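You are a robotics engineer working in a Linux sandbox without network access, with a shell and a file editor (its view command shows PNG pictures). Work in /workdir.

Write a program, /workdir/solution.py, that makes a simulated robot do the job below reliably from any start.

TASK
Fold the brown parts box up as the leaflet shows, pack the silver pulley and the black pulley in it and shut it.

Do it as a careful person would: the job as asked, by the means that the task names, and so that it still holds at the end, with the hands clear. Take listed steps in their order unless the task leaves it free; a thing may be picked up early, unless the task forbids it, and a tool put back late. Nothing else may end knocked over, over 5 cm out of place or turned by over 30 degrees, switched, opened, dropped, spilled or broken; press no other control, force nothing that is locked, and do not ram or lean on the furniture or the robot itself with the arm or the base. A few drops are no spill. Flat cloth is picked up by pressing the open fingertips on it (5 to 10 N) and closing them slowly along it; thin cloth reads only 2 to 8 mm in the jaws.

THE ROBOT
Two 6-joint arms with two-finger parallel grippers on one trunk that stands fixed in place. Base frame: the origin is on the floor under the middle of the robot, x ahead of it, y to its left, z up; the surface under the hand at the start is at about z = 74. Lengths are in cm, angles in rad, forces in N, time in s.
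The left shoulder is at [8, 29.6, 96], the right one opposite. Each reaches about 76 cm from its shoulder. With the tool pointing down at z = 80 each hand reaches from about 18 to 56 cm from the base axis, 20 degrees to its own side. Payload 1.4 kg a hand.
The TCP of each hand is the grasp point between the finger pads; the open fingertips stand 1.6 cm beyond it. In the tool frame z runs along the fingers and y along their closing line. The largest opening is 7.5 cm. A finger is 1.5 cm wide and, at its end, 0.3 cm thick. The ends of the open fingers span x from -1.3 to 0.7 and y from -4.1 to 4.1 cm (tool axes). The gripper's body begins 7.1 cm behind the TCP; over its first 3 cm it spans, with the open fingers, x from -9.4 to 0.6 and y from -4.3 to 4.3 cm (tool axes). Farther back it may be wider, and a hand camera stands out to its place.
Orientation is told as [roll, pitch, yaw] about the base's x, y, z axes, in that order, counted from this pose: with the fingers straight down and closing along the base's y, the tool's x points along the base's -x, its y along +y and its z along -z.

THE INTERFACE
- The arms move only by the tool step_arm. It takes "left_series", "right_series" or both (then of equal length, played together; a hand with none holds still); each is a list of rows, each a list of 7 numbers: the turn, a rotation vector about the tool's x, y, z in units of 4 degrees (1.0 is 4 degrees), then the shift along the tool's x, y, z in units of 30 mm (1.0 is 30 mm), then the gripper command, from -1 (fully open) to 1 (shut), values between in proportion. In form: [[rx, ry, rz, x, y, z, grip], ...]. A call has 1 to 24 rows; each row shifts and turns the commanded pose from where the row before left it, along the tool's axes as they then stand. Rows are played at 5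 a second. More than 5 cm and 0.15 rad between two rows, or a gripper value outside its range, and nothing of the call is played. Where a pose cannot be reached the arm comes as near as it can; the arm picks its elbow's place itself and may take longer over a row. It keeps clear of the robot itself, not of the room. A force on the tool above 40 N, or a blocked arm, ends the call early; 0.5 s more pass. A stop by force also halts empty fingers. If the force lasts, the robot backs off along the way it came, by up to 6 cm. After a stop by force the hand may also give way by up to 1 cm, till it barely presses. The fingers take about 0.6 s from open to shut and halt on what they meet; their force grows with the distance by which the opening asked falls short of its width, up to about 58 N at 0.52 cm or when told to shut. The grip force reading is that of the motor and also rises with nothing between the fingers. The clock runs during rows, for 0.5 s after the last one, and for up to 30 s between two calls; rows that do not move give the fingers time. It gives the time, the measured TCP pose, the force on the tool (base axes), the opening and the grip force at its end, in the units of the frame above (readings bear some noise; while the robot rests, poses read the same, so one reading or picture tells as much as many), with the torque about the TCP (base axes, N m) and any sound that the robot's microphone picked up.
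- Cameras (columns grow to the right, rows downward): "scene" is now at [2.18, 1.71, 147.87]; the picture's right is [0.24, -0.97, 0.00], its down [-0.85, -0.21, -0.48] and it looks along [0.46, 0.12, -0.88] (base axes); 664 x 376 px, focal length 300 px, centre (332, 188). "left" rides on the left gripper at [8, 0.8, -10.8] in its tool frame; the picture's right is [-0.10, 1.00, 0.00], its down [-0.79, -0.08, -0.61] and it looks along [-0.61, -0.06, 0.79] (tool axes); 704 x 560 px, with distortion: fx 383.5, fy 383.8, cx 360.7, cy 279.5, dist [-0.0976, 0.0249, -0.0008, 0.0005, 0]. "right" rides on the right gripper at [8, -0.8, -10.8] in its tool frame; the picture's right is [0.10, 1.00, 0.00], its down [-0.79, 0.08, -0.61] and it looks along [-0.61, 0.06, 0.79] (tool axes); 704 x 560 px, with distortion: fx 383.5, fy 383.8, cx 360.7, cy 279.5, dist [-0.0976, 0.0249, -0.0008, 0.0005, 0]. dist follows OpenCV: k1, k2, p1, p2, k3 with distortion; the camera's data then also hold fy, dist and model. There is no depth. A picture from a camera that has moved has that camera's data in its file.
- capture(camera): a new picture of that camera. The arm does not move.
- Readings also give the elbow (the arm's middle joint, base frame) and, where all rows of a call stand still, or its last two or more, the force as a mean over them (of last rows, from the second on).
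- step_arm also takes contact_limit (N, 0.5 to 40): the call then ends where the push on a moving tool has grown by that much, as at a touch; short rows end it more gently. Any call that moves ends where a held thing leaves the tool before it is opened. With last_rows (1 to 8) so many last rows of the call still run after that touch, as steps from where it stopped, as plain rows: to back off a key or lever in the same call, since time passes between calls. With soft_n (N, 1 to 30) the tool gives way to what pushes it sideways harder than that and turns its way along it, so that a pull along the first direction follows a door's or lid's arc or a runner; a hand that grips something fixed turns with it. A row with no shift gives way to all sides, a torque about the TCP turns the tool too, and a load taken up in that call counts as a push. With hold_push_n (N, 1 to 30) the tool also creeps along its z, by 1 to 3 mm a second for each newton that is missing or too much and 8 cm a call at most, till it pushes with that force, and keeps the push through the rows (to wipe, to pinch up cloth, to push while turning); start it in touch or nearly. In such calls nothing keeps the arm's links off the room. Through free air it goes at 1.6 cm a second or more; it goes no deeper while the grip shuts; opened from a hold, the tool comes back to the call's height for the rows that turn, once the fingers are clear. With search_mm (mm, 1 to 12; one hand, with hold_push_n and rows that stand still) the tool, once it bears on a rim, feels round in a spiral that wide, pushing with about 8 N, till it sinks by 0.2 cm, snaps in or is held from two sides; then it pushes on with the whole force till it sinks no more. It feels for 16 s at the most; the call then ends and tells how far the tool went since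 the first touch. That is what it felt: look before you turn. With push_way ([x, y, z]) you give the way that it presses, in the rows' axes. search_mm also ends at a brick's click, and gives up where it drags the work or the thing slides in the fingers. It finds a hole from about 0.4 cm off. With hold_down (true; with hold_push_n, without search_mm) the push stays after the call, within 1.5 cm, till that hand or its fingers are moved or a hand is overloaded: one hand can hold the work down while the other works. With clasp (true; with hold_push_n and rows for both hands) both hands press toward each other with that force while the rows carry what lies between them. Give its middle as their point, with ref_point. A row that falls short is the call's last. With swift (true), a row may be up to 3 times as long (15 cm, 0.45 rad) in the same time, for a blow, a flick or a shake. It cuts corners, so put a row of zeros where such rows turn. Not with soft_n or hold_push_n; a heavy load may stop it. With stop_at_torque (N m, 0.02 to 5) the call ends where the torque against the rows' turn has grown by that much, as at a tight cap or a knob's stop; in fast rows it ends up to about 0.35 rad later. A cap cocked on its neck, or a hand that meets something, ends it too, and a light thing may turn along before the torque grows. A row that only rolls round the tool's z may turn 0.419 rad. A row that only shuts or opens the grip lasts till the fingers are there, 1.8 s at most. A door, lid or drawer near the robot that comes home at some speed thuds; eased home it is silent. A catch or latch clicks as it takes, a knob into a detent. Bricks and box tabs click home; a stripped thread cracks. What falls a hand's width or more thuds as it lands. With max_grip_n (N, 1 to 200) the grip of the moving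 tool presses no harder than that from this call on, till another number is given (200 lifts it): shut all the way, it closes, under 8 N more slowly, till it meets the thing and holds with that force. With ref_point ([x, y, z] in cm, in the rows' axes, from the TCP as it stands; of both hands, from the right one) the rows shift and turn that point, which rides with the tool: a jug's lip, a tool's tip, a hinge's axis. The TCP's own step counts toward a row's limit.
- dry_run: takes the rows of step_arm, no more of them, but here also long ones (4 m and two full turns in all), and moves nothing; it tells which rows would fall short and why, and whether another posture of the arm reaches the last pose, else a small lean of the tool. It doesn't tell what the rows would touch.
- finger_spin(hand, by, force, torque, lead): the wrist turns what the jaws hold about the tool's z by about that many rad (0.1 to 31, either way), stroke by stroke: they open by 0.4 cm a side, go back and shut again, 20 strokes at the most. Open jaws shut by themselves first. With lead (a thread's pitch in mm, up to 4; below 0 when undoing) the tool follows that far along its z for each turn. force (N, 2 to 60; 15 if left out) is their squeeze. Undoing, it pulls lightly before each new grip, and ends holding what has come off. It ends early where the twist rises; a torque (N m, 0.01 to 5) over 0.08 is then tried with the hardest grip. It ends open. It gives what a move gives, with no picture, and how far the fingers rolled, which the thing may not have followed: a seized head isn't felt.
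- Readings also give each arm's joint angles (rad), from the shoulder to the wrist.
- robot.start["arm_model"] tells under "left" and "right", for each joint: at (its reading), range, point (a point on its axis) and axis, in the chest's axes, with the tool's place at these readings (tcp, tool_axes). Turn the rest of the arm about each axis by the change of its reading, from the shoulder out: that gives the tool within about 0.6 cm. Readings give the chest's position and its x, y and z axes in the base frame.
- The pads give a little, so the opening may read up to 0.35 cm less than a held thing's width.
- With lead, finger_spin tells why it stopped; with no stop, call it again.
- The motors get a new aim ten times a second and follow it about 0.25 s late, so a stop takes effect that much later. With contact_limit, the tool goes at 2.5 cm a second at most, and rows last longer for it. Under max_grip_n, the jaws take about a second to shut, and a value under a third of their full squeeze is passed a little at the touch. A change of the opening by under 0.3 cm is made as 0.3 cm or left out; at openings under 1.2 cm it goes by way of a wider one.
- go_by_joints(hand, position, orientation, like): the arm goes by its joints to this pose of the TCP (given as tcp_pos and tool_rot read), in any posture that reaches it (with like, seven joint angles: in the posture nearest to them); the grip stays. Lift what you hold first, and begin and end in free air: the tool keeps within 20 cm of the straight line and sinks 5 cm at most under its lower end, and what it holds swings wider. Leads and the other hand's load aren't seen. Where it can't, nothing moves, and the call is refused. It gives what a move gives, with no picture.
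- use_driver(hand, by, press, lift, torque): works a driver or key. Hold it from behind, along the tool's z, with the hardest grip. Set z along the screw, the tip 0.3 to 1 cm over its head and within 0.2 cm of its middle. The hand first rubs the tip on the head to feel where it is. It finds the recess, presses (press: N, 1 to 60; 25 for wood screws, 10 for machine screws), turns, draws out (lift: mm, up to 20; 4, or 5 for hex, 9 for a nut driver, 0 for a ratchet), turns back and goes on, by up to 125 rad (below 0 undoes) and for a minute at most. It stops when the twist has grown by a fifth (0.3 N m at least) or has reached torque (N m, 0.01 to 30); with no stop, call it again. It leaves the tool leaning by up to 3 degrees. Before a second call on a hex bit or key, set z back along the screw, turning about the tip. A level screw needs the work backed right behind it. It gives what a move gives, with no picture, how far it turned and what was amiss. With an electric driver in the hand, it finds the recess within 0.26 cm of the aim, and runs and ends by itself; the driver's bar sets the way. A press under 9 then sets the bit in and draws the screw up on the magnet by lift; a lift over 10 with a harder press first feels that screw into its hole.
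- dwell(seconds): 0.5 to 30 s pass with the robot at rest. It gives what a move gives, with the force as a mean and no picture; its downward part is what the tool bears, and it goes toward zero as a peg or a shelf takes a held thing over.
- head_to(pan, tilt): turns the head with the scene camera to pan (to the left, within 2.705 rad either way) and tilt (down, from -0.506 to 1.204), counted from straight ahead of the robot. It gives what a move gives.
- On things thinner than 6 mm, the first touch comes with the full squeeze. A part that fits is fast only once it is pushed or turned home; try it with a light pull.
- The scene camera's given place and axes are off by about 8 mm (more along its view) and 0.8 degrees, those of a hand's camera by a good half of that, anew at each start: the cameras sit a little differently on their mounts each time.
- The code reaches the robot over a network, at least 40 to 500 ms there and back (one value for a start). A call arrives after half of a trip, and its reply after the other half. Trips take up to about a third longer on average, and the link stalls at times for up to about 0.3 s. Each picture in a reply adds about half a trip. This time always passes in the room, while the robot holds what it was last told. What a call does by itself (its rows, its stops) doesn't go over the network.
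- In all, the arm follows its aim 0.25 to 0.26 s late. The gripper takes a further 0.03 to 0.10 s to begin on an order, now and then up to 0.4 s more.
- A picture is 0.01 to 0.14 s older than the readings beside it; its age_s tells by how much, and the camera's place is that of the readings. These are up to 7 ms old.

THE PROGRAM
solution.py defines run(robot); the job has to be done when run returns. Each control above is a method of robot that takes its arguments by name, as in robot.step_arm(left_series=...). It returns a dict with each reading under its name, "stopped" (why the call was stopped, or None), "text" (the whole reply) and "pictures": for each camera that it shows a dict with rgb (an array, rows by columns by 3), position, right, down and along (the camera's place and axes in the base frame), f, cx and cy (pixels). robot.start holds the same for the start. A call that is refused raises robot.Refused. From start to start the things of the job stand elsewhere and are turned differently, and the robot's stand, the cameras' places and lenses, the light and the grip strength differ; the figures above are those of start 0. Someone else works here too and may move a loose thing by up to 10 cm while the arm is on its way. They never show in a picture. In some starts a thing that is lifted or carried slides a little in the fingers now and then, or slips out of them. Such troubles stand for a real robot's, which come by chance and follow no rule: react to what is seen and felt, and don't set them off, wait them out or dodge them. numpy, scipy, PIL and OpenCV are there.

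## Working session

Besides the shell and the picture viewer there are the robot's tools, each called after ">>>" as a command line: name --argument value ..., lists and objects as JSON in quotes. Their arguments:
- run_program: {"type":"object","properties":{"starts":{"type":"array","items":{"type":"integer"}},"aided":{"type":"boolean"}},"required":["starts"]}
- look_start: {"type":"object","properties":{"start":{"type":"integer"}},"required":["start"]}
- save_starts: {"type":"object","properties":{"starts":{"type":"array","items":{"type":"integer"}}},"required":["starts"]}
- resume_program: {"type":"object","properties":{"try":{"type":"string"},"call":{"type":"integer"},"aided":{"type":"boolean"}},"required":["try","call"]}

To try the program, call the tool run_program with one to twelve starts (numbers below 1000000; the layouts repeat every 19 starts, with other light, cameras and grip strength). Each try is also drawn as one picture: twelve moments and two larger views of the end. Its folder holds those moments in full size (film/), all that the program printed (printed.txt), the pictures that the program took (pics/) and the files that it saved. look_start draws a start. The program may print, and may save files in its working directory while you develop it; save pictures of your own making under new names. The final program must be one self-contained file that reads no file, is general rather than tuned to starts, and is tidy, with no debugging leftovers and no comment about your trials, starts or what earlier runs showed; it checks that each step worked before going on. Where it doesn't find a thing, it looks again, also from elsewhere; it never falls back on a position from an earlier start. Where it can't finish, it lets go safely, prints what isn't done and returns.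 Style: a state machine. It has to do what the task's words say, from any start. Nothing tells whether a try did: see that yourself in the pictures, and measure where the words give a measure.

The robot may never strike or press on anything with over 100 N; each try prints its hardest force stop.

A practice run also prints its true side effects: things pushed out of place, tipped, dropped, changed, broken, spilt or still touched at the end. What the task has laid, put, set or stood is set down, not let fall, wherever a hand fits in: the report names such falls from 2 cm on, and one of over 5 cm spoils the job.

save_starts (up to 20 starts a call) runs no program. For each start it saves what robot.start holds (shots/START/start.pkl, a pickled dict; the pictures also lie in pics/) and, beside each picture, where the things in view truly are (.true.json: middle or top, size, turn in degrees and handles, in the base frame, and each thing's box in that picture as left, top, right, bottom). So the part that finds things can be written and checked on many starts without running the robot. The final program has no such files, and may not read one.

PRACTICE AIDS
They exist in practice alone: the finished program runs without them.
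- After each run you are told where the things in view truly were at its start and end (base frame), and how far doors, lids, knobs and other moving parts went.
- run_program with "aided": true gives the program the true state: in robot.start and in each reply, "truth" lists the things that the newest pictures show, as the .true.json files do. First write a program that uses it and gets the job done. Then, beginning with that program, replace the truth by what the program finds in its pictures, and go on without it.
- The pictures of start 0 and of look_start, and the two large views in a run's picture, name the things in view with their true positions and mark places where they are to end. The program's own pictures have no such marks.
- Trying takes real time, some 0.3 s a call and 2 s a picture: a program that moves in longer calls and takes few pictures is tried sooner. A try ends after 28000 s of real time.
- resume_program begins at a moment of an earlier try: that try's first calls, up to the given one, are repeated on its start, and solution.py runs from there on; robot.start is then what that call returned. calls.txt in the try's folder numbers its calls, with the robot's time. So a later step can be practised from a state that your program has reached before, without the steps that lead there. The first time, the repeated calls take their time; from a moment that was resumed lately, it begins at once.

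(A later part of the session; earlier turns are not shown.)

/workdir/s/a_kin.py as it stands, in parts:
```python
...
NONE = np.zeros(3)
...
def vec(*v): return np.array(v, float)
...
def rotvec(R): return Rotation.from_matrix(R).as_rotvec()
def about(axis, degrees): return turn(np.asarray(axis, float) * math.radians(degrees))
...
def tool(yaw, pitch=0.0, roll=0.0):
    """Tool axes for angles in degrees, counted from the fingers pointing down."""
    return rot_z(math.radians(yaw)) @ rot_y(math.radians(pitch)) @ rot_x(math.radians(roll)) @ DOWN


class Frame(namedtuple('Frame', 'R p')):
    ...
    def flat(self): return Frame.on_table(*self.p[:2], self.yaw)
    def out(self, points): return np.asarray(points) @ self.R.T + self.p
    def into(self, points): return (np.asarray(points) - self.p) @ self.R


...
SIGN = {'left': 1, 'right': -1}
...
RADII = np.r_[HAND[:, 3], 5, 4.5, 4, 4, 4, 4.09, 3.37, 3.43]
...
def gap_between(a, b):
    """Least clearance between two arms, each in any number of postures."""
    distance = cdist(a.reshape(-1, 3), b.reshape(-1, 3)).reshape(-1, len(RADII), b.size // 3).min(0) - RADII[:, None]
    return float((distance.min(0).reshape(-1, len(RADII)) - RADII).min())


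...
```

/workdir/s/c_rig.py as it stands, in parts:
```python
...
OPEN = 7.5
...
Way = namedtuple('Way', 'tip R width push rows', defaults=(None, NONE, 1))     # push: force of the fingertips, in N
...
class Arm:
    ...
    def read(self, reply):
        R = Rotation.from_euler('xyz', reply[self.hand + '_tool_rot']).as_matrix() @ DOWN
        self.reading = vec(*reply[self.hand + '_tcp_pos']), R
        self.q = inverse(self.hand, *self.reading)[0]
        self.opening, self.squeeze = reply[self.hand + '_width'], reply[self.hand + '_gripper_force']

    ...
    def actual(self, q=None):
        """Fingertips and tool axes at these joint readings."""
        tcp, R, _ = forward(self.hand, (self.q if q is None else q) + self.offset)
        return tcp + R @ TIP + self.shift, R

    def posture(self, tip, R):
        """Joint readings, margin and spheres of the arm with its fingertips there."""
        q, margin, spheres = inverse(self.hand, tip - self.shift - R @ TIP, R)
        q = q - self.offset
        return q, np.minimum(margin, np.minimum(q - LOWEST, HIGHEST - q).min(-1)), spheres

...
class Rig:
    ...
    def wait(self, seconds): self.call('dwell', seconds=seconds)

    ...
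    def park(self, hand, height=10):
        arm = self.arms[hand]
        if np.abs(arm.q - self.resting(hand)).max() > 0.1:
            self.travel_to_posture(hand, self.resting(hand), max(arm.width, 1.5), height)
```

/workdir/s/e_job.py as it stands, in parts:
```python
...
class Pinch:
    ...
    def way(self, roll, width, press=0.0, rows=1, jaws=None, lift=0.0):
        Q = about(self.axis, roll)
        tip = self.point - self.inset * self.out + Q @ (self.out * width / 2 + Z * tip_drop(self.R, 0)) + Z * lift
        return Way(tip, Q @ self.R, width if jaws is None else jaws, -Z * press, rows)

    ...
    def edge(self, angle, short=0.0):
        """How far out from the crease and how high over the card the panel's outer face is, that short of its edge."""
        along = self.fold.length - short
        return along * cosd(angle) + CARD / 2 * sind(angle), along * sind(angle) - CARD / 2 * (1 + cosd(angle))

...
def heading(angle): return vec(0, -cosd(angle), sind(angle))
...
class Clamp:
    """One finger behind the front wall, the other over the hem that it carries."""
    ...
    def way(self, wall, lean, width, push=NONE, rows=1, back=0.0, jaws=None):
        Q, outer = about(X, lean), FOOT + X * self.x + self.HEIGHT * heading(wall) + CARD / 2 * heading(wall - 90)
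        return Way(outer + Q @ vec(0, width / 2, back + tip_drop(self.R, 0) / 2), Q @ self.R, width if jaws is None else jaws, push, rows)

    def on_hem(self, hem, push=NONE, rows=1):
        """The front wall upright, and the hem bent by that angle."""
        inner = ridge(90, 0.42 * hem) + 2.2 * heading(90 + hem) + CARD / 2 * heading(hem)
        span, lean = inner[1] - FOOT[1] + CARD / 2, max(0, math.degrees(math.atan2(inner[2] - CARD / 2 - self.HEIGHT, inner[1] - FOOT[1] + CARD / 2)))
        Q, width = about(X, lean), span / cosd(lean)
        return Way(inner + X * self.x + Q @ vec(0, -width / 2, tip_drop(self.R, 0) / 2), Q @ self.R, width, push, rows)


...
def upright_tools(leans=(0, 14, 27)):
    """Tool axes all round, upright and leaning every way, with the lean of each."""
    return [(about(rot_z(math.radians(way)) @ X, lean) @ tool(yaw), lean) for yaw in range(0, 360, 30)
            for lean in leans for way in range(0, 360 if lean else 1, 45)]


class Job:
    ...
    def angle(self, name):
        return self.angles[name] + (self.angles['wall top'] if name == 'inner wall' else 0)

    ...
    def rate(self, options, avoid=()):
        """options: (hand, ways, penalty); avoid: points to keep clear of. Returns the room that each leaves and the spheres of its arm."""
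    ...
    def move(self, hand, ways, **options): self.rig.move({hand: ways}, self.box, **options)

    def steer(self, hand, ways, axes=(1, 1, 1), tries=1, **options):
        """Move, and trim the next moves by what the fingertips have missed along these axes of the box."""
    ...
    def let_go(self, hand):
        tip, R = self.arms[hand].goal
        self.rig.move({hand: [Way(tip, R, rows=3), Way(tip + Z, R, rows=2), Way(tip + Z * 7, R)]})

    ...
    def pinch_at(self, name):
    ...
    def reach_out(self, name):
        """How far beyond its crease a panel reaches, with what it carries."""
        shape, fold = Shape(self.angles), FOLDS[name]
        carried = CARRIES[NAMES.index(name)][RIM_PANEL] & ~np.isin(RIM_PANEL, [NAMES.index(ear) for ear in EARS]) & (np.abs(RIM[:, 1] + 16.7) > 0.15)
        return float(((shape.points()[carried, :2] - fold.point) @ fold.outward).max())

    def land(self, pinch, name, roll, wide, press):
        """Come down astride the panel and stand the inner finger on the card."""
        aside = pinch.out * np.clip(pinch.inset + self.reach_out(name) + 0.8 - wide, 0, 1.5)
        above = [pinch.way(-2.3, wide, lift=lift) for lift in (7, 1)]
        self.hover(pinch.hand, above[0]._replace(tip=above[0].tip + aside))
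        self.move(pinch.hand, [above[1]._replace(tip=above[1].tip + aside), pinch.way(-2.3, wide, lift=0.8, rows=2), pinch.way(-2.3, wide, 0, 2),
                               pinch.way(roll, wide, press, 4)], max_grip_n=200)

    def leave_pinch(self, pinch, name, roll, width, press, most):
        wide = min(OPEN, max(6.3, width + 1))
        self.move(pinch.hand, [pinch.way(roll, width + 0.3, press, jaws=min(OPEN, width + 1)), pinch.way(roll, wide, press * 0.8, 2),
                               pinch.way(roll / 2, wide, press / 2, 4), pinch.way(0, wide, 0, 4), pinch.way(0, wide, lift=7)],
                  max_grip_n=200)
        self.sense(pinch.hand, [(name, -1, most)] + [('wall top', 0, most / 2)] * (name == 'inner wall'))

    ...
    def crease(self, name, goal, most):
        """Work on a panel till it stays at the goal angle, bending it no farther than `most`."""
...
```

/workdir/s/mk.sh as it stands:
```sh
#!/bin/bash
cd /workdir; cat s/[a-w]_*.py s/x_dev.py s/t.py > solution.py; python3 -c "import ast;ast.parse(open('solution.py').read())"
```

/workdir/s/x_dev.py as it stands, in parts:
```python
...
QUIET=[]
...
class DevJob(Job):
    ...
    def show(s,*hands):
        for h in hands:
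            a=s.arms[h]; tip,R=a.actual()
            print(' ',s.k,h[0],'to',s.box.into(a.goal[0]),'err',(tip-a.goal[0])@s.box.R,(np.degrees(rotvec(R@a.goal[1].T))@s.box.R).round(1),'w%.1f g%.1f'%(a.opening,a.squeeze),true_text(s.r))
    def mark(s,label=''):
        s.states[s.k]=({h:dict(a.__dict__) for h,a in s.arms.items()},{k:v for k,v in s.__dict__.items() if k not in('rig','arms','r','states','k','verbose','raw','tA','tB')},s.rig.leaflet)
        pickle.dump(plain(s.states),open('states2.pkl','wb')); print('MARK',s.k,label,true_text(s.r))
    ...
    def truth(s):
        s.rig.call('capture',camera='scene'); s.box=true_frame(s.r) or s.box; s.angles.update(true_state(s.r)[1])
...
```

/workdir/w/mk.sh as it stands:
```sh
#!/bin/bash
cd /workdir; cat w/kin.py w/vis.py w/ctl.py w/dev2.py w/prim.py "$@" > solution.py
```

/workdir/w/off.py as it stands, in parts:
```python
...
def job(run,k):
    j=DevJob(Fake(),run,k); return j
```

>>> resume_program --try "099_start6" --call 485 --aided true

```text
start 6: the program crashed; ended at 1270 s after 6 calls; force stops 1, the hardest at 41 N; side effects: pk box front is still touched; pk box inner is still touched; picture: runs/100_start6/film.png
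truly, at the start (base frame, cm): brown parts box middle [34.8, 3.3, 74.1], turned -19.0 degrees; silver pulley middle [51.8, -10.0, 75.3], turned 134.0 degrees; brown parts box inside top [34.9, 3.5, 74.3], turned -19.0 degrees; black pulley middle [29.3, -18.9, 75.3], turned 109.0 degrees; brown parts box left back ear middle [27.6, 16.4, 74.1], turned to 0.0 degrees (shut 90.0, open 0.0); brown parts box back wall middle [38.1, 12.9, 74.1], turned to -0.0 degrees (shut 90.0, open 0.0); brown parts box left side middle [24.3, 6.9, 74.1], turned to 0.0 degrees (shut 90.0, open 0.0); brown parts box left lid wing middle [31.7, 25.5, 74.1], turned to 0.0 degrees (shut 90.0, open 0.0); brown parts box lid middle [41.2, 22.0, 74.1], turned to 0.0 degrees (shut 90.0, open 0.0); brown parts box inner wall middle [30.1, -10.5, 74.1], turned to 0.0 degrees (shut 90.0, open 0.0); brown parts box right back ear middle [48.6, 9.3, 74.1], turned to 0.0 degrees (shut 90.0, open 0.0); brown parts box left front ear middle [21.0, -2.8, 74.1], turned to 0.0 degrees (shut 90.0, open 0.0); brown parts box wall top middle [30.8, -8.4, 74.1], turned to 0.0 degrees (shut 90.0, open 0.0); brown parts box front wall middle [31.6, -6.3, 74.1], turned to -0.0 degrees (shut 90.0, open 0.0); brown parts box right side middle [45.3, -0.3, 74.1], turned to 0.0 degrees (shut 90.0, open 0.0); brown parts box right lid wing middle [50.9, 19.0, 74.1], turned to 0.0 degrees (shut 90.0, open 0.0)
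truly, at the end (base frame, cm): brown parts box middle [42.2, 7.6, 74.9], turned -10.0 degrees; silver pulley middle [51.8, -10.0, 75.3], turned 133.0 degrees; brown parts box inside top [42.3, 7.7, 75.1], turned -10.0 degrees; black pulley middle [29.3, -18.9, 75.3], turned 109.0 degrees; brown parts box wall top middle [40.8, -0.5, 78.2], turned to 67.4 degrees (shut 90.0, open 0.0); brown parts box inner wall middle [40.9, 0.0, 76.5], turned to 111.5 degrees (shut 90.0, open 0.0); brown parts box front wall middle [40.8, -0.6, 76.1], turned to 90.0 degrees (shut 90.0, open 0.0); brown parts box left front ear middle [34.3, 0.9, 76.0], turned to 89.5 degrees (shut 90.0, open 0.0); brown parts box right front ear middle [47.4, -1.4, 76.0], turned to 89.5 degrees (shut 90.0, open 0.0); brown parts box right back ear middle [50.3, 13.7, 77.5], turned to 94.3 degrees (shut 90.0, open 0.0); brown parts box right side middle [51.2, 5.8, 76.9], turned to 91.9 degrees (shut 90.0, open 0.0); brown parts box back wall middle [44.0, 17.5, 75.9], turned to -1.0 degrees (shut 90.0, open 0.0); brown parts box left side middle [33.3, 8.9, 76.9], turned to 92.2 degrees (shut 90.0, open 0.0); brown parts box left back ear middle [36.8, 16.3, 77.5], turned to 87.5 degrees (shut 90.0, open 0.0); brown parts box lid middle [45.6, 26.9, 76.6], turned to -0.3 degrees (shut 90.0, open 0.0); brown parts box right lid wing middle [55.7, 25.5, 76.6], turned to 0.1 degrees (shut 90.0, open 0.0)
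truly, parts that move: brown parts box left back ear turns from 90 (shut) to 0 (open) degrees: 0 at the start, 0 to 87.5 on the way, 87.5 at the end; brown parts box back wall turns from 90 (shut) to 0 (open) degrees: -0 at the start, -1 to -0 on the way, -1 at the end; brown parts box left side turns from 90 (shut) to 0 (open) degrees: 0 at the start, 0 to 92.3 on the way, 92.2 at the end; brown parts box left lid wing turns from 90 (shut) to 0 (open) degrees: 0 at the start, 0 to 0.1 on the way, 0.1 at the end; brown parts box lid turns from 90 (shut) to 0 (open) degrees: 0 at the start, -0.3 to 0 on the way, -0.3 at the end; brown parts box inner wall turns from 90 (shut) to 0 (open) degrees: 0 at the start, 0 to 111.5 on the way, 111.5 at the end; brown parts box right back ear turns from 90 (shut) to 0 (open) degrees: 0 at the start, 0 to 94.4 on the way, 94.3 at the end; brown parts box left front ear turns from 90 (shut) to 0 (open) degrees: 0 at the start, 0 to 91 on the way, 89.5 at the end
  486 r to [-4.   -7.69  2.27] err [2.54 0.57 0.84] [ 3.2 -7.  -3. ] w1.1 g4.6 FW=90 WT=67 IW=104 B(40.5,9.9,74.1,-6.0,0)
  487 r to [-4.   -7.84  2.19] err [2.44 0.55 0.81] [ 2.8 -6.9 -2.7] w0.9 g25.0 FW=90 WT=69 IW=109 B(40.5,9.9,74.1,-6.0,0)
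MARK 488 clamped FW=90 WT=69 IW=110 B(39.2,11.1,74.4,-4.0,2)
[-0.5  -0.84  0.22] [ 0.   -0.26 -0.97]
   NOTE 489 the right forearm leant on something, up to 32 N | hardest press of base, trunk or arm so far: 32 N
   NOTE 490 the right forearm leant on something, up to 32 N | hardest press of base, trunk or arm so far: 32 N
  490 l to [ 6.  -7.6  5.3] err [-1.85  7.43  1.53] [ -0.6   2.3 -13.3] w0.0 g44.7 FW=90 WT=69 IW=111 B(42.7,7.3,75.1,-10.0,7)
   NOTE 491 the right forearm leant on something, up to 35 N | hardest press of base, trunk or arm so far: 34 N | stopped in row 2 (left hand): the force on the tool passed its limit at 41 N (the readings are from after the stop) (hand on the other arm); the com
  491 l to [ 6.  -7.6  5.3] err [-3.2   7.16  1.08] [ -1.5   4.1 -17.6] w0.0 g0.1 FW=90 WT=67 IW=112 B(42.1,7.7,75.0,-10.0,6)
Traceback (most recent call last):
  File "solution.py", line 1186, in run
    j.steer('left',[Way(vec(6,-7.6,5.3),R,0.,rows=3)],tries=2); j.mark('over')
    ~~~~~~~^^^^^^^^^^^^^^^^^^^^^^^^^^^^^^^^^^^^^^^^^^^^^^^^^^^
  File "solution.py", line 800, in steer
    self.move(hand, ways, **options)
    ~~~~~~~~~^^^^^^^^^^^^^^^^^^^^^^^
  File "solution.py", line 794, in move
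    def move(self, hand, ways, **options): self.rig.move({hand: ways}, self.box, **options)
                                           ~~~~~~~~~~~~~^^^^^^^^^^^^^^^^^^^^^^^^^^^^^^^^^^^
  File "solution.py", line 332, in move
    self.play(tracks, **options)
    ~~~~~~~~~^^^^^^^^^^^^^^^^^^^
  File "solution.py", line 356, in play
    raise Setback(f'the move was cut short ({reply["stopped"] or "out of reach"})')
<run_path>.Setback: the move was cut short (stopped in row 2 (left hand): the force on the tool passed its limit at 41 N (the readings are from after the stop) (hand on the other arm); the commanded pose is now the measured one)
```

```bash
cd /workdir; ls runs/100*/film; python3 -c "
from PIL import Image
im=Image.open('runs/100_start6/film.png'); print(im.size)
w,h=im.size; im.crop((0,int(h*0.55),w,h)).save('w/a.png')"
```

```text
00_1219s.png
01_1219s.png
02_1219s.png
03_1219s.png
04_1219s.png
05_1219s.png
06_1270s.png
07_1270s.png
08_1270s.png
09_1270s.png
10_1270s.png
11_1270s.png
(1280, 1000)
```

View /workdir/w/a.png

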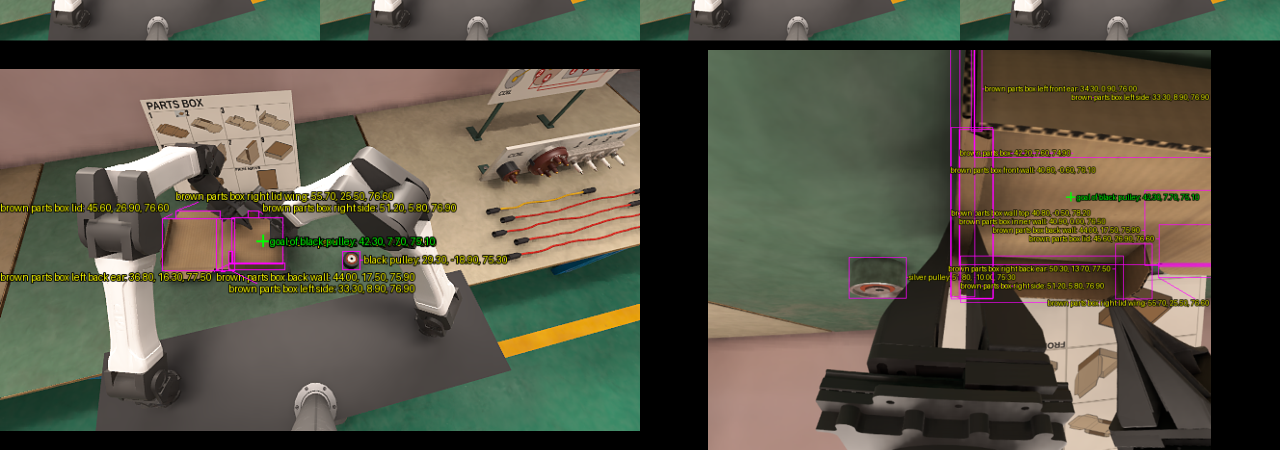

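```bash
cd /workdir; cat > w/e.py <<'EOF'
exec(open('/workdir/w/off.py').read())
j=job('100',488)
R=about(X,-15)@tool(60)
a=j.arms['right']; print(a.q, j.box.into(a.actual()[0]), (j.box.R.T@a.actual()[1]).T)
sr=a.posture(*a.actual())[2]; print(j.box.into(sr))
for tip in (vec(5,2,9),vec(4.15,-.2,6.8),vec(6,-7.6,5.3)):
    q,m,sl=j.arms['left'].posture(j.box.out(tip),j.box.R@R)
    D=cdist(sl,sr)-RADII[:,None]-RADII; print(tip,m,D.min(),np.unravel_index(D.argmin(),D.shape))
print(j.box.into(sl))
EOF
python3 w/e.py; tail -8 runs/100*/calls.txt | cut -c1-200
```

```text
[0.92 0.65 1.82 0.23 1.97 0.92] [-2.71 -6.43  2.96] [[-0.84  0.05 -0.55]
 [ 0.02  1.    0.07]
 [ 0.55  0.05 -0.83]]
[[ -4.74  -5.76   4.89]
 [ -4.1   -5.48  11.38]
 [ -6.69  -2.28  11.36]
 [ -4.19  -2.71  16.11]
 [ -9.04  -6.65  22.07]
 [-19.29  -5.26   7.95]
 [-13.92  -6.74  13.82]
 [ -4.78  -7.75   4.76]
 [ -4.16  -8.93  11.15]
 [ -6.85 -12.01  10.7 ]
 [ -4.35 -12.31  15.45]
 [ -9.08  -9.06  21.91]
 [-19.34  -8.17   7.75]
 [-13.94  -7.68  13.75]
 [-22.96 -26.38  43.17]
 [-20.76 -23.12  40.02]
 [-18.55 -19.86  36.87]
 [-16.34 -16.6   33.71]
 [-14.13 -13.34  30.56]
 [-11.92 -10.08  27.4 ]
 [-11.12  -8.91  23.99]
 [-10.32  -7.74  20.57]]
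[5. 2. 9.] 0.5674054134948274 2.933238453169679 (np.int64(5), np.int64(4))
[ 4.15 -0.2   6.8 ] 0.6630866681079628 1.3825681954540716 (np.int64(5), np.int64(4))
[ 6.  -7.6  5.3] 0.5967855560199858 3.7878955879140417 (np.int64(5), np.int64(11))
[[  5.42  -6.3    6.88]
 [  6.83  -1.23  10.75]
 [  2.93  -1.35  12.08]
 [  5.34   3.23  13.55]
 [  8.16   3.02  21.72]
 [ -0.23 -12.15  19.33]
 [  4.51  -5.61  19.67]
 [  7.16  -7.26   7.14]
 [  9.82  -2.9   11.2 ]
 [ 11.38  -6.06  13.34]
 [ 13.67  -1.42  14.8 ]
 [ 10.26   1.85  22.03]
 [  2.29 -13.57  19.71]
 [  5.32  -6.06  19.79]
 [-14.43  10.04  37.52]
 [-10.02   8.25  35.85]
 [ -5.61   6.45  34.18]
 [ -1.21   4.66  32.5 ]
 [  3.2    2.87  30.83]
 [  7.61   1.07  29.16]
 [  7.95   0.92  25.48]
 [  8.29   0.77  21.8 ]]
484 1253.9 s go_by_joints
485 1255.2 s step_arm
486 1258.0 s step_arm
487 1259.9 s step_arm
488 1262.8 s step_arm
489 1267.9 s step_arm
490 1269.2 s step_arm
491 1270.2 s step_arm
```

```bash
cd /workdir; cat > w/e.py <<'EOF'
exec(open('/workdir/w/off.py').read())
j=job('099',471); j.box=j.box.flat(); print(j.box.p,j.box.yaw)
res=[]
cl=[(h,yaw,pitch,x) for h in SIGN for yaw in (0,180) for pitch in (-30,-20,-10,0,12,24) for x in (-6,-4,0,4,6)]
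opts=[(h,[Clamp(h,yaw,p,x).way(90,0,1),Clamp(h,yaw,p,x).way(90,25,3)],0) for h,yaw,p,x in cl]
room,sp=j.rate(opts)
pr=[(h,R,lean,x) for h in SIGN for R,lean in upright_tools((0,12,20,28)) for x in (-7,-5,5,7)]
po=[(h,[Way(vec(x,-7.6,4.6)+d,R,0.) for d in (NONE,vec(0,5,3),vec(0,10,3),vec(0,15,3))],0) for h,R,l,x in pr]
r2,s2=j.rate(po)
for i,c in enumerate(cl):
    if room[i]<0.12: continue
    for k,p in enumerate(pr):
        if p[0]==c[0] or r2[k]<0.12 or abs(p[3]-c[3])<3: continue
        g=gap_between(sp[i,0],s2[k])
        if g>4: res.append(((p[2],c[2]),-round(g,1),c,p[3],p[1][:,2].round(2),p[1][:,0].round(2),float(room[i].round(2)),float(r2[k].round(2))))
res.sort(key=lambda r:r[:2]); import collections; n=collections.Counter()
for r in res:
    n[r[0]]+=1
    if n[r[0]]<3: print(*r)
EOF
python3 w/e.py
```

```text
[41.04  9.54 74.  ] -2.926751789567563
(0, -30) -4.4 ('right', 0, -30, -4) 7 [ 0.  0. -1.] [-0.5  -0.87  0.  ] 0.21 0.23
(12, -30) -4.2 ('right', 0, -30, -4) 7 [-0.   -0.21 -0.98] [-0.5  -0.85  0.18] 0.21 0.47
(12, -30) -4.1 ('right', 0, -30, -4) 5 [-0.15 -0.15 -0.98] [-0.49 -0.85  0.2 ] 0.21 0.25
(20, -30) -6.9 ('right', 0, -30, -4) 7 [-0.24 -0.24 -0.94] [ 0.03 -0.97  0.24] 0.21 0.12
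(20, -30) -5.8 ('right', 0, -30, -4) 5 [-0.24 -0.24 -0.94] [ 0.03 -0.97  0.24] 0.21 0.14
(20, -20) -6.4 ('right', 0, -20, -6) 7 [-0.24 -0.24 -0.94] [ 0.03 -0.97  0.24] 0.13 0.12
(20, -20) -5.9 ('right', 0, -20, -6) 5 [-0.24 -0.24 -0.94] [ 0.03 -0.97  0.24] 0.13 0.14
(20, -10) -5.5 ('right', 0, -10, -6) 7 [-0.24 -0.24 -0.94] [ 0.03 -0.97  0.24] 0.29 0.12
(28, -30) -6.7 ('right', 0, -30, -4) 7 [-0.   -0.47 -0.88] [-0.5   0.76 -0.41] 0.21 0.48
(28, -30) -6.2 ('right', 0, -30, -4) 7 [-0.   -0.47 -0.88] [-0.   -0.88  0.47] 0.21 0.14
(28, -20) -6.6 ('right', 0, -20, -6) 7 [-0.   -0.47 -0.88] [-0.   -0.88  0.47] 0.13 0.14
(28, -20) -5.8 ('right', 0, -20, -6) 7 [-0.   -0.47 -0.88] [-0.5   0.76 -0.41] 0.13 0.48
(28, -10) -4.5 ('right', 0, -10, -6) 7 [-0.   -0.47 -0.88] [-0.87  0.44 -0.23] 0.29 0.4
(28, -10) -4.3 ('right', 0, -10, -6) 7 [-0.   -0.47 -0.88] [-0.   -0.88  0.47] 0.29 0.14
```

```bash
cd /workdir; cat > s/t.py <<'EOF'
def run(robot):
    j=DevJob(robot,'099',471); QUIET[:]='FL','LBE','RBE','LS','RS','LFE','RFE'
    hand='right'; wall,hem=51,106
    c=Clamp('right',0,-10,-4)
    j.move(hand,[c.way(wall-15,50,OPEN,back=6)])
    j.steer(hand, [c.way(wall - 15, 50, OPEN, rows=6)], max_grip_n=200)
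    for stage in np.array_split(np.linspace(wall, 92, 9), 3):
        j.steer(hand, [c.way(a, 50, OPEN, heading(a + 90) * 6 * (a - wall) / (92 - wall)) for a in stage])
    j.steer(hand, [c.on_hem(hem - 30, Y * 6, 8)])
    j.verbose=True
    for k,stage in enumerate(np.array_split(np.linspace(hem, 176, 15), 5)):
        c=Clamp('right',0,max(-30,-15-5*k),-4)
        j.steer(hand, [c.on_hem(a, Y * 5 - Z * np.interp(a, (hem, hem + 30, 180), (0, 4, 2))) for a in stage], axes=(1, 0.3, 0.6), max_grip_n=15)
    j.steer('right',[c.on_hem(180,Y*2-Z*5,6)._replace(width=0)],axes=(1,1,0))
    j.let_go('left'); j.show('right'); j.mark('clamped')
    R=about(X,-28)@tool(300)
    print(R[:,0],R[:,2])
    for t in (vec(7,5,8),vec(7,-3,8),vec(7,-7.5,5)): print(gap_between(j.arms['left'].posture(j.box.out(t),j.box.R@R)[2],j.arms['right'].posture(*j.arms['right'].actual())[2]))
    j.move('left',[Way(vec(7,5,8),R,0.),Way(vec(7,-6,7),R,0.)])
    j.steer('left',[Way(vec(7,-7.3,5.5),R,0.,rows=3)],tries=2); j.mark('over')
    for f in (3,8,14,20,26,30):
        j.move('left',[Way(vec(7,-7.3,4.4),R,0.,-(Z+Y*0.2)*f,4)])
    j.mark('pressed')
    j.rig.wait(3); j.show('left')
    j.move('left',[Way(vec(7,-7.3,4.4),R,0.,rows=4),Way(vec(7,-3,9),R,0.)])
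    j.move('right',[c.on_hem(180,NONE,5)._replace(width=3)],max_grip_n=200)
    j.move('right',[c.way(90,0,4,back=7)])
    j.truth(); j.mark('end')
EOF
sh s/mk.sh; python3 -c "
exec(open('/workdir/w/off.py').read())
R=about(X,-28)@tool(300); print(R.T)"
```

```text
[[-0.5   0.76 -0.41]
 [ 0.87  0.44 -0.23]
 [ 0.   -0.47 -0.88]]
```

>>> resume_program --try "099_start6" --call 471 --aided true

```text
start 6: the program ran to its end; ended at 1283 s after 29 calls; force stops 0; side effects: none; picture: runs/101_start6/film.png
truly, at the start (base frame, cm): brown parts box middle [34.8, 3.3, 74.1], turned -19.0 degrees; silver pulley middle [51.8, -10.0, 75.3], turned 134.0 degrees; brown parts box inside top [34.9, 3.5, 74.3], turned -19.0 degrees; black pulley middle [29.3, -18.9, 75.3], turned 109.0 degrees; brown parts box left back ear middle [27.6, 16.4, 74.1], turned to 0.0 degrees (shut 90.0, open 0.0); brown parts box back wall middle [38.1, 12.9, 74.1], turned to -0.0 degrees (shut 90.0, open 0.0); brown parts box left side middle [24.3, 6.9, 74.1], turned to 0.0 degrees (shut 90.0, open 0.0); brown parts box left lid wing middle [31.7, 25.5, 74.1], turned to 0.0 degrees (shut 90.0, open 0.0); brown parts box lid middle [41.2, 22.0, 74.1], turned to 0.0 degrees (shut 90.0, open 0.0); brown parts box inner wall middle [30.1, -10.5, 74.1], turned to 0.0 degrees (shut 90.0, open 0.0); brown parts box right back ear middle [48.6, 9.3, 74.1], turned to 0.0 degrees (shut 90.0, open 0.0); brown parts box left front ear middle [21.0, -2.8, 74.1], turned to 0.0 degrees (shut 90.0, open 0.0); brown parts box wall top middle [30.8, -8.4, 74.1], turned to 0.0 degrees (shut 90.0, open 0.0); brown parts box front wall middle [31.6, -6.3, 74.1], turned to -0.0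 degrees (shut 90.0, open 0.0); brown parts box right side middle [45.3, -0.3, 74.1], turned to 0.0 degrees (shut 90.0, open 0.0); brown parts box right lid wing middle [50.9, 19.0, 74.1], turned to 0.0 degrees (shut 90.0, open 0.0)
truly, at the end (base frame, cm): brown parts box middle [41.2, 9.5, 74.2], turned -4.0 degrees; silver pulley middle [51.8, -10.0, 75.3], turned 133.0 degrees; brown parts box inside top [41.2, 9.7, 74.3], turned -4.0 degrees; black pulley middle [29.3, -18.9, 75.3], turned 109.0 degrees; brown parts box right side middle [50.3, 8.9, 76.1], turned to 91.9 degrees (shut 90.0, open 0.0); brown parts box wall top middle [40.7, 1.7, 78.1], turned to 82.5 degrees (shut 90.0, open 0.0); brown parts box left front ear middle [34.1, 2.1, 76.0], turned to 89.5 degrees (shut 90.0, open 0.0); brown parts box right front ear middle [47.4, 1.3, 76.0], turned to 89.5 degrees (shut 90.0, open 0.0); brown parts box inner wall middle [40.7, 2.0, 76.2], turned to 96.3 degrees (shut 90.0, open 0.0); brown parts box front wall middle [40.7, 1.3, 76.1], turned to 89.3 degrees (shut 90.0, open 0.0); brown parts box left side middle [32.1, 10.1, 76.1], turned to 92.0 degrees (shut 90.0, open 0.0); brown parts box right back ear middle [48.5, 16.7, 76.0], turned to 93.4 degrees (shut 90.0, open 0.0); brown parts box left back ear middle [34.8, 17.8, 76.0], turned to 87.5 degrees (shut 90.0, open 0.0); brown parts box back wall middle [41.8, 19.6, 74.2], turned to -0.0 degrees (shut 90.0, open 0.0); leaflet middle [71.7, 10.3, 87.3], turned -97.0 degrees; brown parts box right lid wing middle [52.6, 28.8, 74.2], turned to 0.1 degrees (shut 90.0, open 0.0)
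truly, parts that move: brown parts box left back ear turns from 90 (shut) to 0 (open) degrees: 0 at the start, 0 to 87.5 on the way, 87.5 at the end; brown parts box back wall turns from 90 (shut) to 0 (open) degrees: -0 at the start, -0.1 to 0.4 on the way, -0 at the end; brown parts box left side turns from 90 (shut) to 0 (open) degrees: 0 at the start, 0 to 92.3 on the way, 92 at the end; brown parts box left lid wing turns from 90 (shut) to 0 (open) degrees: 0 at the start, 0 to 0.1 on the way, 0.1 at the end; brown parts box lid turns from 90 (shut) to 0 (open) degrees: 0 at the start, 0 to 0 on the way, 0 at the end; brown parts box inner wall turns from 90 (shut) to 0 (open) degrees: 0 at the start, 0 to 111.1 on the way, 96.3 at the end; brown parts box right back ear turns from 90 (shut) to 0 (open) degrees: 0 at the start, 0 to 93.4 on the way, 93.4 at the end; brown parts box left front ear turns from 90 (shut) to 0 (open) degrees: 0 at the start, 0 to 91.5 on the way, 89.5 at the end
] w2.7 g2.0 FW=91 WT=50 IW=70 B(41.2,9.5,74.1,-3.0,0)
  479 r to [-4.   -7.11  3.  ] err [ 0.07  0.12 -0.02] [ 1.1 -0.1  0.2] w2.4 g2.4 FW=91 WT=56 IW=79 B(41.2,9.5,74.1,-3.0,0)
  480 r to [-4.   -7.27  2.78] err [ 0.07  0.17 -0.01] [ 1.4 -0.1  0. ] w2.1 g3.2 FW=91 WT=62 IW=85 B(41.2,9.5,74.1,-3.0,0)
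  481 r to [-4.   -7.5   2.45] err [0.09 0.2  0.33] [ 0.7  0.1 -0.1] w1.7 g4.2 FW=91 WT=64 IW=94 B(41.2,9.5,74.1,-3.0,0)
   NOTE 482 stopped in row 3 (right hand): the held thing left the tool; the commanded pose is now the measured one
  482 r to [-4.   -7.77  2.23] err [ 0.18 -0.26  0.56] [-0.5 -0.6 -0.5] w1.1 g3.8 FW=90 WT=68 IW=108 B(41.2,9.4,74.2,-3.0,0)
  485 r to [-4.   -7.84  2.2 ] err [ 0.06 -0.06  0.38] [ 0.4 -0.8 -0.3] w0.9 g12.5 FW=90 WT=69 IW=111 B(41.2,9.5,74.1,-3.0,0)
  486 r to [-4.   -7.84  2.2 ] err [ 0.04 -0.06  0.37] [ 0.4 -0.8 -0.2] w0.9 g11.5 FW=90 WT=69 IW=111 B(41.2,9.5,74.2,-3.0,0)
MARK 486 clamped FW=90 WT=69 IW=111 B(41.2,9.5,74.2,-3.0,0)
[-0.5   0.76 -0.41] [ 0.   -0.47 -0.88]
11.06689760670926
7.4214342297088605
7.102049623624901
  488 l to [ 7.  -7.3  5.5] err [-0.09  0.11  0.23] [-0.3 -0.3 -0.2] w0.0 g44.3 FW=90 WT=69 IW=111 B(41.2,9.5,74.1,-3.0,0)
  489 l to [ 7.  -7.3  5.5] err [-0.08  0.06 -0.01] [-0.2 -0.1 -0.3] w0.0 g44.4 FW=90 WT=69 IW=111 B(41.2,9.5,74.1,-3.0,0)
MARK 489 over FW=90 WT=69 IW=111 B(41.2,9.5,74.1,-3.0,0)
  490 l to [ 7.  -7.3  4.4] err [-0.22  0.07 -0.41] [ 0.5  0.6 -0.3] w0.0 g45.0 FW=90 WT=69 IW=111 B(41.2,9.5,74.1,-3.0,0)
  491 l to [ 7.  -7.3  4.4] err [-0.26  0.11 -0.54] [ 0.7  0.7 -0.2] w0.0 g44.1 FW=90 WT=69 IW=111 B(41.2,9.5,74.2,-3.0,0)
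  492 l to [ 7.  -7.3  4.4] err [-0.3   0.16 -0.68] [ 1.   0.6 -0.2] w0.0 g44.4 FW=90 WT=72 IW=108 B(41.2,9.5,74.2,-3.0,0)
  493 l to [ 7.  -7.3  4.4] err [-0.32  0.16 -0.9 ] [ 1.2  0.7 -0.2] w0.0 g44.6 FW=90 WT=80 IW=100 B(41.2,9.5,74.2,-3.0,0)
   NOTE 494 heard: click, click
  494 l to [ 7.  -7.3  4.4] err [-0.41  0.15 -1.02] [ 1.4  0.9 -0.5] w0.0 g44.2 FW=90 WT=80 IW=100 B(41.2,9.5,74.2,-3.0,0)
  495 l to [ 7.  -7.3  4.4] err [-0.57  0.22 -1.27] [ 1.5  1.1 -0.4] w0.0 g44.6 FW=90 WT=81 IW=99 B(41.2,9.5,74.2,-3.0,0)
MARK 495 pressed FW=90 WT=81 IW=99 B(41.2,9.5,74.2,-3.0,0)
  496 l to [ 7.  -7.3  4.4] err [-0.58  0.21 -1.31] [ 1.6  1.1 -0.4] w0.0 g43.7 FW=90 WT=84 IW=97 B(41.2,9.5,74.2,-4.0,0)
  498 r to [-4.   -7.84  2.2 ] err [-0.46 -0.09 -0.15] [0.2 0.1 0. ] w2.9 g0.0 FW=89 WT=82 IW=96 B(41.2,9.5,74.2,-4.0,0)
MARK 500 end FW=89 WT=82 IW=96 B(41.2,9.5,74.2,-4.0,0)
```

```bash
cd /workdir; cat > s/t.py <<'EOF'
def run(robot):
    j=DevJob(robot,'101',500); QUIET[:]='LBE','RBE','LS','RS','LFE','RFE','FW','WT','IW'
    j.truth(); j.rig.park('right')
    j.crease('left wing',86,165)
    j.crease('right wing',86,165)
EOF
sh s/mk.sh; cat > w/e.py <<'EOF'
exec(open('/workdir/w/off.py').read())
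j=job('101',500); j.box=j.box.flat(); j.rig.park=lambda h:0
for n in ('left wing','right wing'):
    try: j.pinch_at(n)
    except Exception as e: print(e)
EOF
python3 w/e.py
```

```text
500 pinch left wing left [-8.68 22.05  0.3 ] 0.0 
500 pinch right wing left [ 8.68 23.3   0.3 ] 0.0 
```

>>> resume_program --try "101_start6" --call 500 --aided true

```text
start 6: the program crashed; ended at 1498 s after 84 calls; force stops 0; side effects: none; picture: runs/102_start6/film.png
truly, at the start (base frame, cm): brown parts box middle [34.8, 3.3, 74.1], turned -19.0 degrees; silver pulley middle [51.8, -10.0, 75.3], turned 134.0 degrees; brown parts box inside top [34.9, 3.5, 74.3], turned -19.0 degrees; black pulley middle [29.3, -18.9, 75.3], turned 109.0 degrees; brown parts box left back ear middle [27.6, 16.4, 74.1], turned to 0.0 degrees (shut 90.0, open 0.0); brown parts box back wall middle [38.1, 12.9, 74.1], turned to -0.0 degrees (shut 90.0, open 0.0); brown parts box left side middle [24.3, 6.9, 74.1], turned to 0.0 degrees (shut 90.0, open 0.0); brown parts box left lid wing middle [31.7, 25.5, 74.1], turned to 0.0 degrees (shut 90.0, open 0.0); brown parts box lid middle [41.2, 22.0, 74.1], turned to 0.0 degrees (shut 90.0, open 0.0); brown parts box inner wall middle [30.1, -10.5, 74.1], turned to 0.0 degrees (shut 90.0, open 0.0); brown parts box right back ear middle [48.6, 9.3, 74.1], turned to 0.0 degrees (shut 90.0, open 0.0); brown parts box left front ear middle [21.0, -2.8, 74.1], turned to 0.0 degrees (shut 90.0, open 0.0); brown parts box wall top middle [30.8, -8.4, 74.1], turned to 0.0 degrees (shut 90.0, open 0.0); brown parts box front wall middle [31.6, -6.3, 74.1], turned to -0.0 degrees (shut 90.0, open 0.0); brown parts box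 right side middle [45.3, -0.3, 74.1], turned to 0.0 degrees (shut 90.0, open 0.0); brown parts box right lid wing middle [50.9, 19.0, 74.1], turned to 0.0 degrees (shut 90.0, open 0.0)
truly, at the end (base frame, cm): brown parts box middle [42.3, 8.2, 74.2], turned -11.0 degrees; silver pulley middle [51.8, -10.0, 75.3], turned 133.0 degrees; brown parts box inside top [42.4, 8.3, 74.3], turned -11.0 degrees; black pulley middle [29.3, -18.9, 75.3], turned 109.0 degrees; brown parts box right lid wing middle [56.1, 25.8, 74.5], turned to 13.2 degrees (shut 90.0, open 0.0); brown parts box lid flap middle [47.6, 34.7, 75.7], turned to 99.8 degrees (shut 90.0, open 0.0); brown parts box lid middle [46.1, 27.5, 74.1], turned to 0.0 degrees (shut 90.0, open 0.0); brown parts box right back ear middle [50.5, 14.4, 76.0], turned to 93.3 degrees (shut 90.0, open 0.0); brown parts box back wall middle [44.3, 18.1, 74.2], turned to -0.0 degrees (shut 90.0, open 0.0); brown parts box left lid wing middle [37.8, 29.4, 75.6], turned to 96.6 degrees (shut 90.0, open 0.0); brown parts box left back ear middle [37.1, 17.2, 76.0], turned to 87.5 degrees (shut 90.0, open 0.0); brown parts box right side middle [51.2, 6.4, 76.1], turned to 91.9 degrees (shut 90.0, open 0.0); leaflet middle [71.7, 10.3, 87.3], turned -97.0 degrees; brown parts box left side middle [33.4, 9.9, 76.1], turned to 91.9 degrees (shut 90.0, open 0.0); brown parts box wall top middle [40.8, 0.4, 78.1], turned to 82.5 degrees (shut 90.0, open 0.0); brown parts box front wall middle [40.7, 0.1, 76.1], turned to 89.3 degrees (shut 90.0, open 0.0)
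truly, parts that move: brown parts box left back ear turns from 90 (shut) to 0 (open) degrees: 0 at the start, 0 to 87.5 on the way, 87.5 at the end; brown parts box back wall turns from 90 (shut) to 0 (open) degrees: -0 at the start, -0.1 to 0.4 on the way, -0 at the end; brown parts box left side turns from 90 (shut) to 0 (open) degrees: 0 at the start, 0 to 92.3 on the way, 91.9 at the end; brown parts box left lid wing turns from 90 (shut) to 0 (open) degrees: 0 at the start, 0 to 161.1 on the way, 96.6 at the end; brown parts box lid turns from 90 (shut) to 0 (open) degrees: 0 at the start, 0 to 0.1 on the way, 0 at the end; brown parts box inner wall turns from 90 (shut) to 0 (open) degrees: 0 at the start, 0 to 111.1 on the way, 96.4 at the end; brown parts box right back ear turns from 90 (shut) to 0 (open) degrees: 0 at the start, 0 to 93.4 on the way, 93.3 at the end; brown parts box left front ear turns from 90 (shut) to 0 (open) degrees: 0 at the start, 0 to 91.5 on the way, 89.5 at the end
K 553 left wing LW=30 FL=100 B(41.4,9.1,74.2,-6.0,0)
553 pinch left wing left [-8.68 23.3   0.3 ] 12.0 
558 held inset 3.0 3.57 0.1 LW=82 FL=100 B(41.6,8.7,74.2,-8.0,0)
559 held inset 2.57 2.35 7.4 LW=72 FL=100 B(41.9,8.2,74.2,-11.0,0)
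560 held inset 2.57 1.57 15.1 LW=82 FL=100 B(41.9,8.2,74.2,-11.0,0)
562 held left wing 1.26 20.8 LW=78 FL=100 B(42.0,8.2,74.2,-11.0,0)
  see 565 left [-0.45  0.03 -0.6 ] 352/0.42 423/0.52 LW=47
MARK 565 left wing LW=44 FL=100 B(42.2,8.1,74.2,-11.0,0)
565 pinch left wing left [-8.68 23.3   0.3 ] 22.0 
  see 568 left [-0.39  0.1  -0.52] 293/0.54 402/0.54 BAD FL 105 true 100
570 held inset 4.12 3.97 0.1 LW=115 FL=100 B(42.2,8.1,74.2,-11.0,0)
571 held inset 3.94 3.13 0.6 LW=128 FL=100 B(42.2,8.1,74.2,-11.0,0)
572 held inset 3.64 2.23 0.0 LW=146 FL=100 B(42.2,8.1,74.2,-11.0,0)
574 held left wing 1.57 0.0 LW=161 FL=100 B(42.2,8.1,74.2,-11.0,0)
  see 577 left [-0.44  0.26 -0.5 ] 242/0.55 373/0.55 LW=90 BAD LW 90 true 97 BAD FL 106 true 100
MARK 577 left wing LW=97 FL=100 B(42.3,8.1,74.2,-11.0,0)
577 pinch right wing left [ 8.68 23.3   0.3 ] 0.0 
   NOTE 584 stopped in row 9 (left hand): the arm was blocked (hand on something outside); the commanded pose is now the measured one
Traceback (most recent call last):
  File "solution.py", line 1180, in run
    j.crease('right wing',86,165)
    ~~~~~~~~^^^^^^^^^^^^^^^^^^^^^
  File "solution.py", line 951, in crease
    self.bite(name)
    ~~~~~~~~~^^^^^^
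  File "solution.py", line 895, in bite
    self.move(hand, [pinch.way(roll, span, press, jaws=0) for roll in range(0, 33, 4)])
    ~~~~~~~~~^^^^^^^^^^^^^^^^^^^^^^^^^^^^^^^^^^^^^^^^^^^^^^^^^^^^^^^^^^^^^^^^^^^^^^^^^^
  File "solution.py", line 794, in move
    def move(self, hand, ways, **options): self.rig.move({hand: ways}, self.box, **options)
                                           ~~~~~~~~~~~~~^^^^^^^^^^^^^^^^^^^^^^^^^^^^^^^^^^^
  File "solution.py", line 332, in move
    self.play(tracks, **options)
    ~~~~~~~~~^^^^^^^^^^^^^^^^^^^
  File "solution.py", line 356, in play
    raise Setback(f'the move was cut short ({reply["stopped"] or "out of reach"})')
<run_path>.Setback: the move was cut short (stopped in row 9 (left hand): the arm was blocked (hand on something outside); the commanded pose is now the measured one)
```

```bash
cd /workdir; cut -c1-150 runs/102*/printed.txt | head -24; python3 -c "
from PIL import Image
im=Image.open('runs/102_start6/film.png'); print(im.size)
w,h=im.size; im.crop((0,int(h*0.6),w,h)).save('w/a.png')"
```

```text
502 pinch left wing left [-8.68 22.05  0.3 ] 0.0 
  see 505 left [-0.35  0.21 -0.52] 272/0.49 469/0.62 BAD FL 93 true 100
509 held left wing 1.01 LW=5 FL=100 B(41.1,9.5,74.2,-4.0,0)
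  see 512 left [-0.42 -0.   -0.52] 269/0.55 477/0.57 LW=5
MARK 512 left wing LW=5 FL=100 B(41.1,9.5,74.2,-4.0,0)
512 pinch left wing left [-8.68 22.05  0.3 ] 0.0 
519 held left wing 0.42 LW=5 FL=100 B(41.1,9.5,74.2,-3.0,0)
  see 522 left [-0.46  0.02 -0.54] 270/0.55 467/0.57 LW=8
MARK 522 left wing LW=5 FL=100 B(41.1,9.5,74.2,-4.0,0)
522 pinch left wing left [-8.68 22.05  0.3 ] 0.0 
529 held left wing 0.0 LW=7 FL=100 B(40.9,9.5,74.2,-3.0,0)
  see 532 left [-0.48 -0.03 -0.51] 269/0.55 476/0.55 LW=6
MARK 532 left wing LW=7 FL=100 B(41.0,9.5,74.2,-4.0,0)
532 pinch left wing left [-8.68 22.05  0.3 ] 0.0 
540 held left wing 2.18 LW=55 FL=100 B(40.9,9.4,74.2,-4.0,0)
  see 543 left [-0.48  0.03 -0.49] 341/0.40 498/0.52 LW=30
MARK 543 left wing LW=29 FL=100 B(41.0,9.4,74.2,-4.0,0)
543 pinch left wing left [-8.68 22.05  0.3 ] 0.0 
550 held left wing LW=58 FL=100 B(41.4,9.1,74.2,-6.0,0)
  see 553 left [-0.45  0.05 -0.46] 319/0.42 487/0.53 LW=31
MARK 553 left wing LW=30 FL=100 B(41.4,9.1,74.2,-6.0,0)
553 pinch left wing left [-8.68 23.3   0.3 ] 12.0 
558 held inset 3.0 3.57 0.1 LW=82 FL=100 B(41.6,8.7,74.2,-8.0,0)
559 held inset 2.57 2.35 7.4 LW=72 FL=100 B(41.9,8.2,74.2,-11.0,0)
(1280, 1000)
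```

View /workdir/w/a.png

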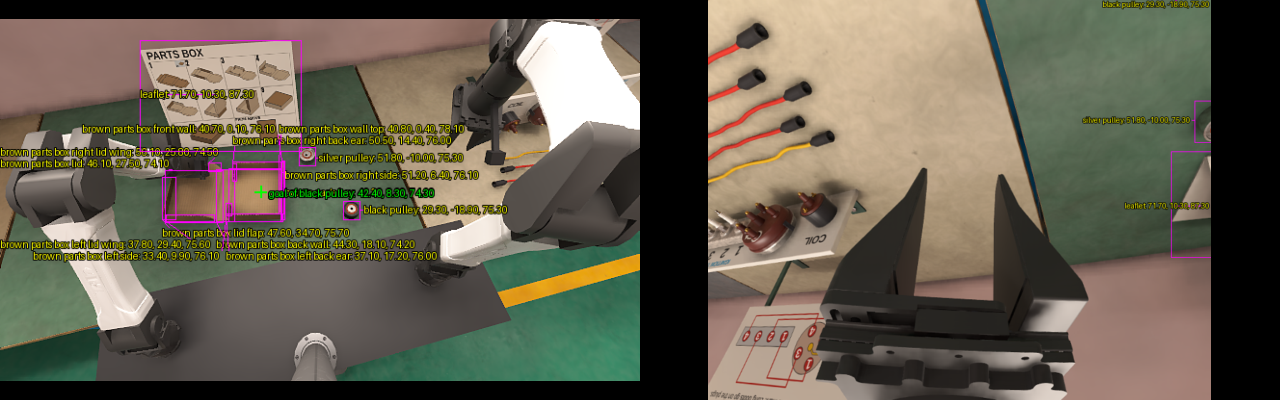

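```bash
cd /workdir; cat > s/t.py <<'EOF'
def run(robot):
    j=DevJob(robot,'102',512); QUIET[:]='LBE','RBE','LS','RS','LFE','RFE','FW','WT','IW','FL'
    self=j; name='left wing'
    for grip,dipk in ((25,20),(14,20),(14,30)):
        pinch, now, press = self.pinch_at(name), max(self.angle(name), 0), 27
        pinch.inset = 0.9
        hand, span = pinch.hand, pinch.inset + pinch.edge(now)[0]
        dip = -dipk / span
        self.land(pinch, name, dip, min(OPEN, pinch.inset + self.reach_out(name) + 0.7), press / 3)
        print('tilt',np.degrees(rotvec(j.box.R))); j.verbose=True; j.show(hand)
        self.move(hand, [pinch.way(dip, span, press / 3, 2), pinch.way(dip, span, press, 2)])
        self.move(hand, [pinch.way(dip, span, press, jaws=0), pinch.way(dip, span, press, 4, jaws=0)], max_grip_n=grip)
        span = self.arms[hand].opening
        for st in np.array_split(range(0,33,4),4):
            self.move(hand, [pinch.way(roll, span, press, jaws=0) for roll in st])
        j.verbose=False
        self.leave_pinch(pinch, name, 32, span, press, 50)
        if j.angle(name)>15: break
EOF
sh s/mk.sh
```

```text
(no output)
```

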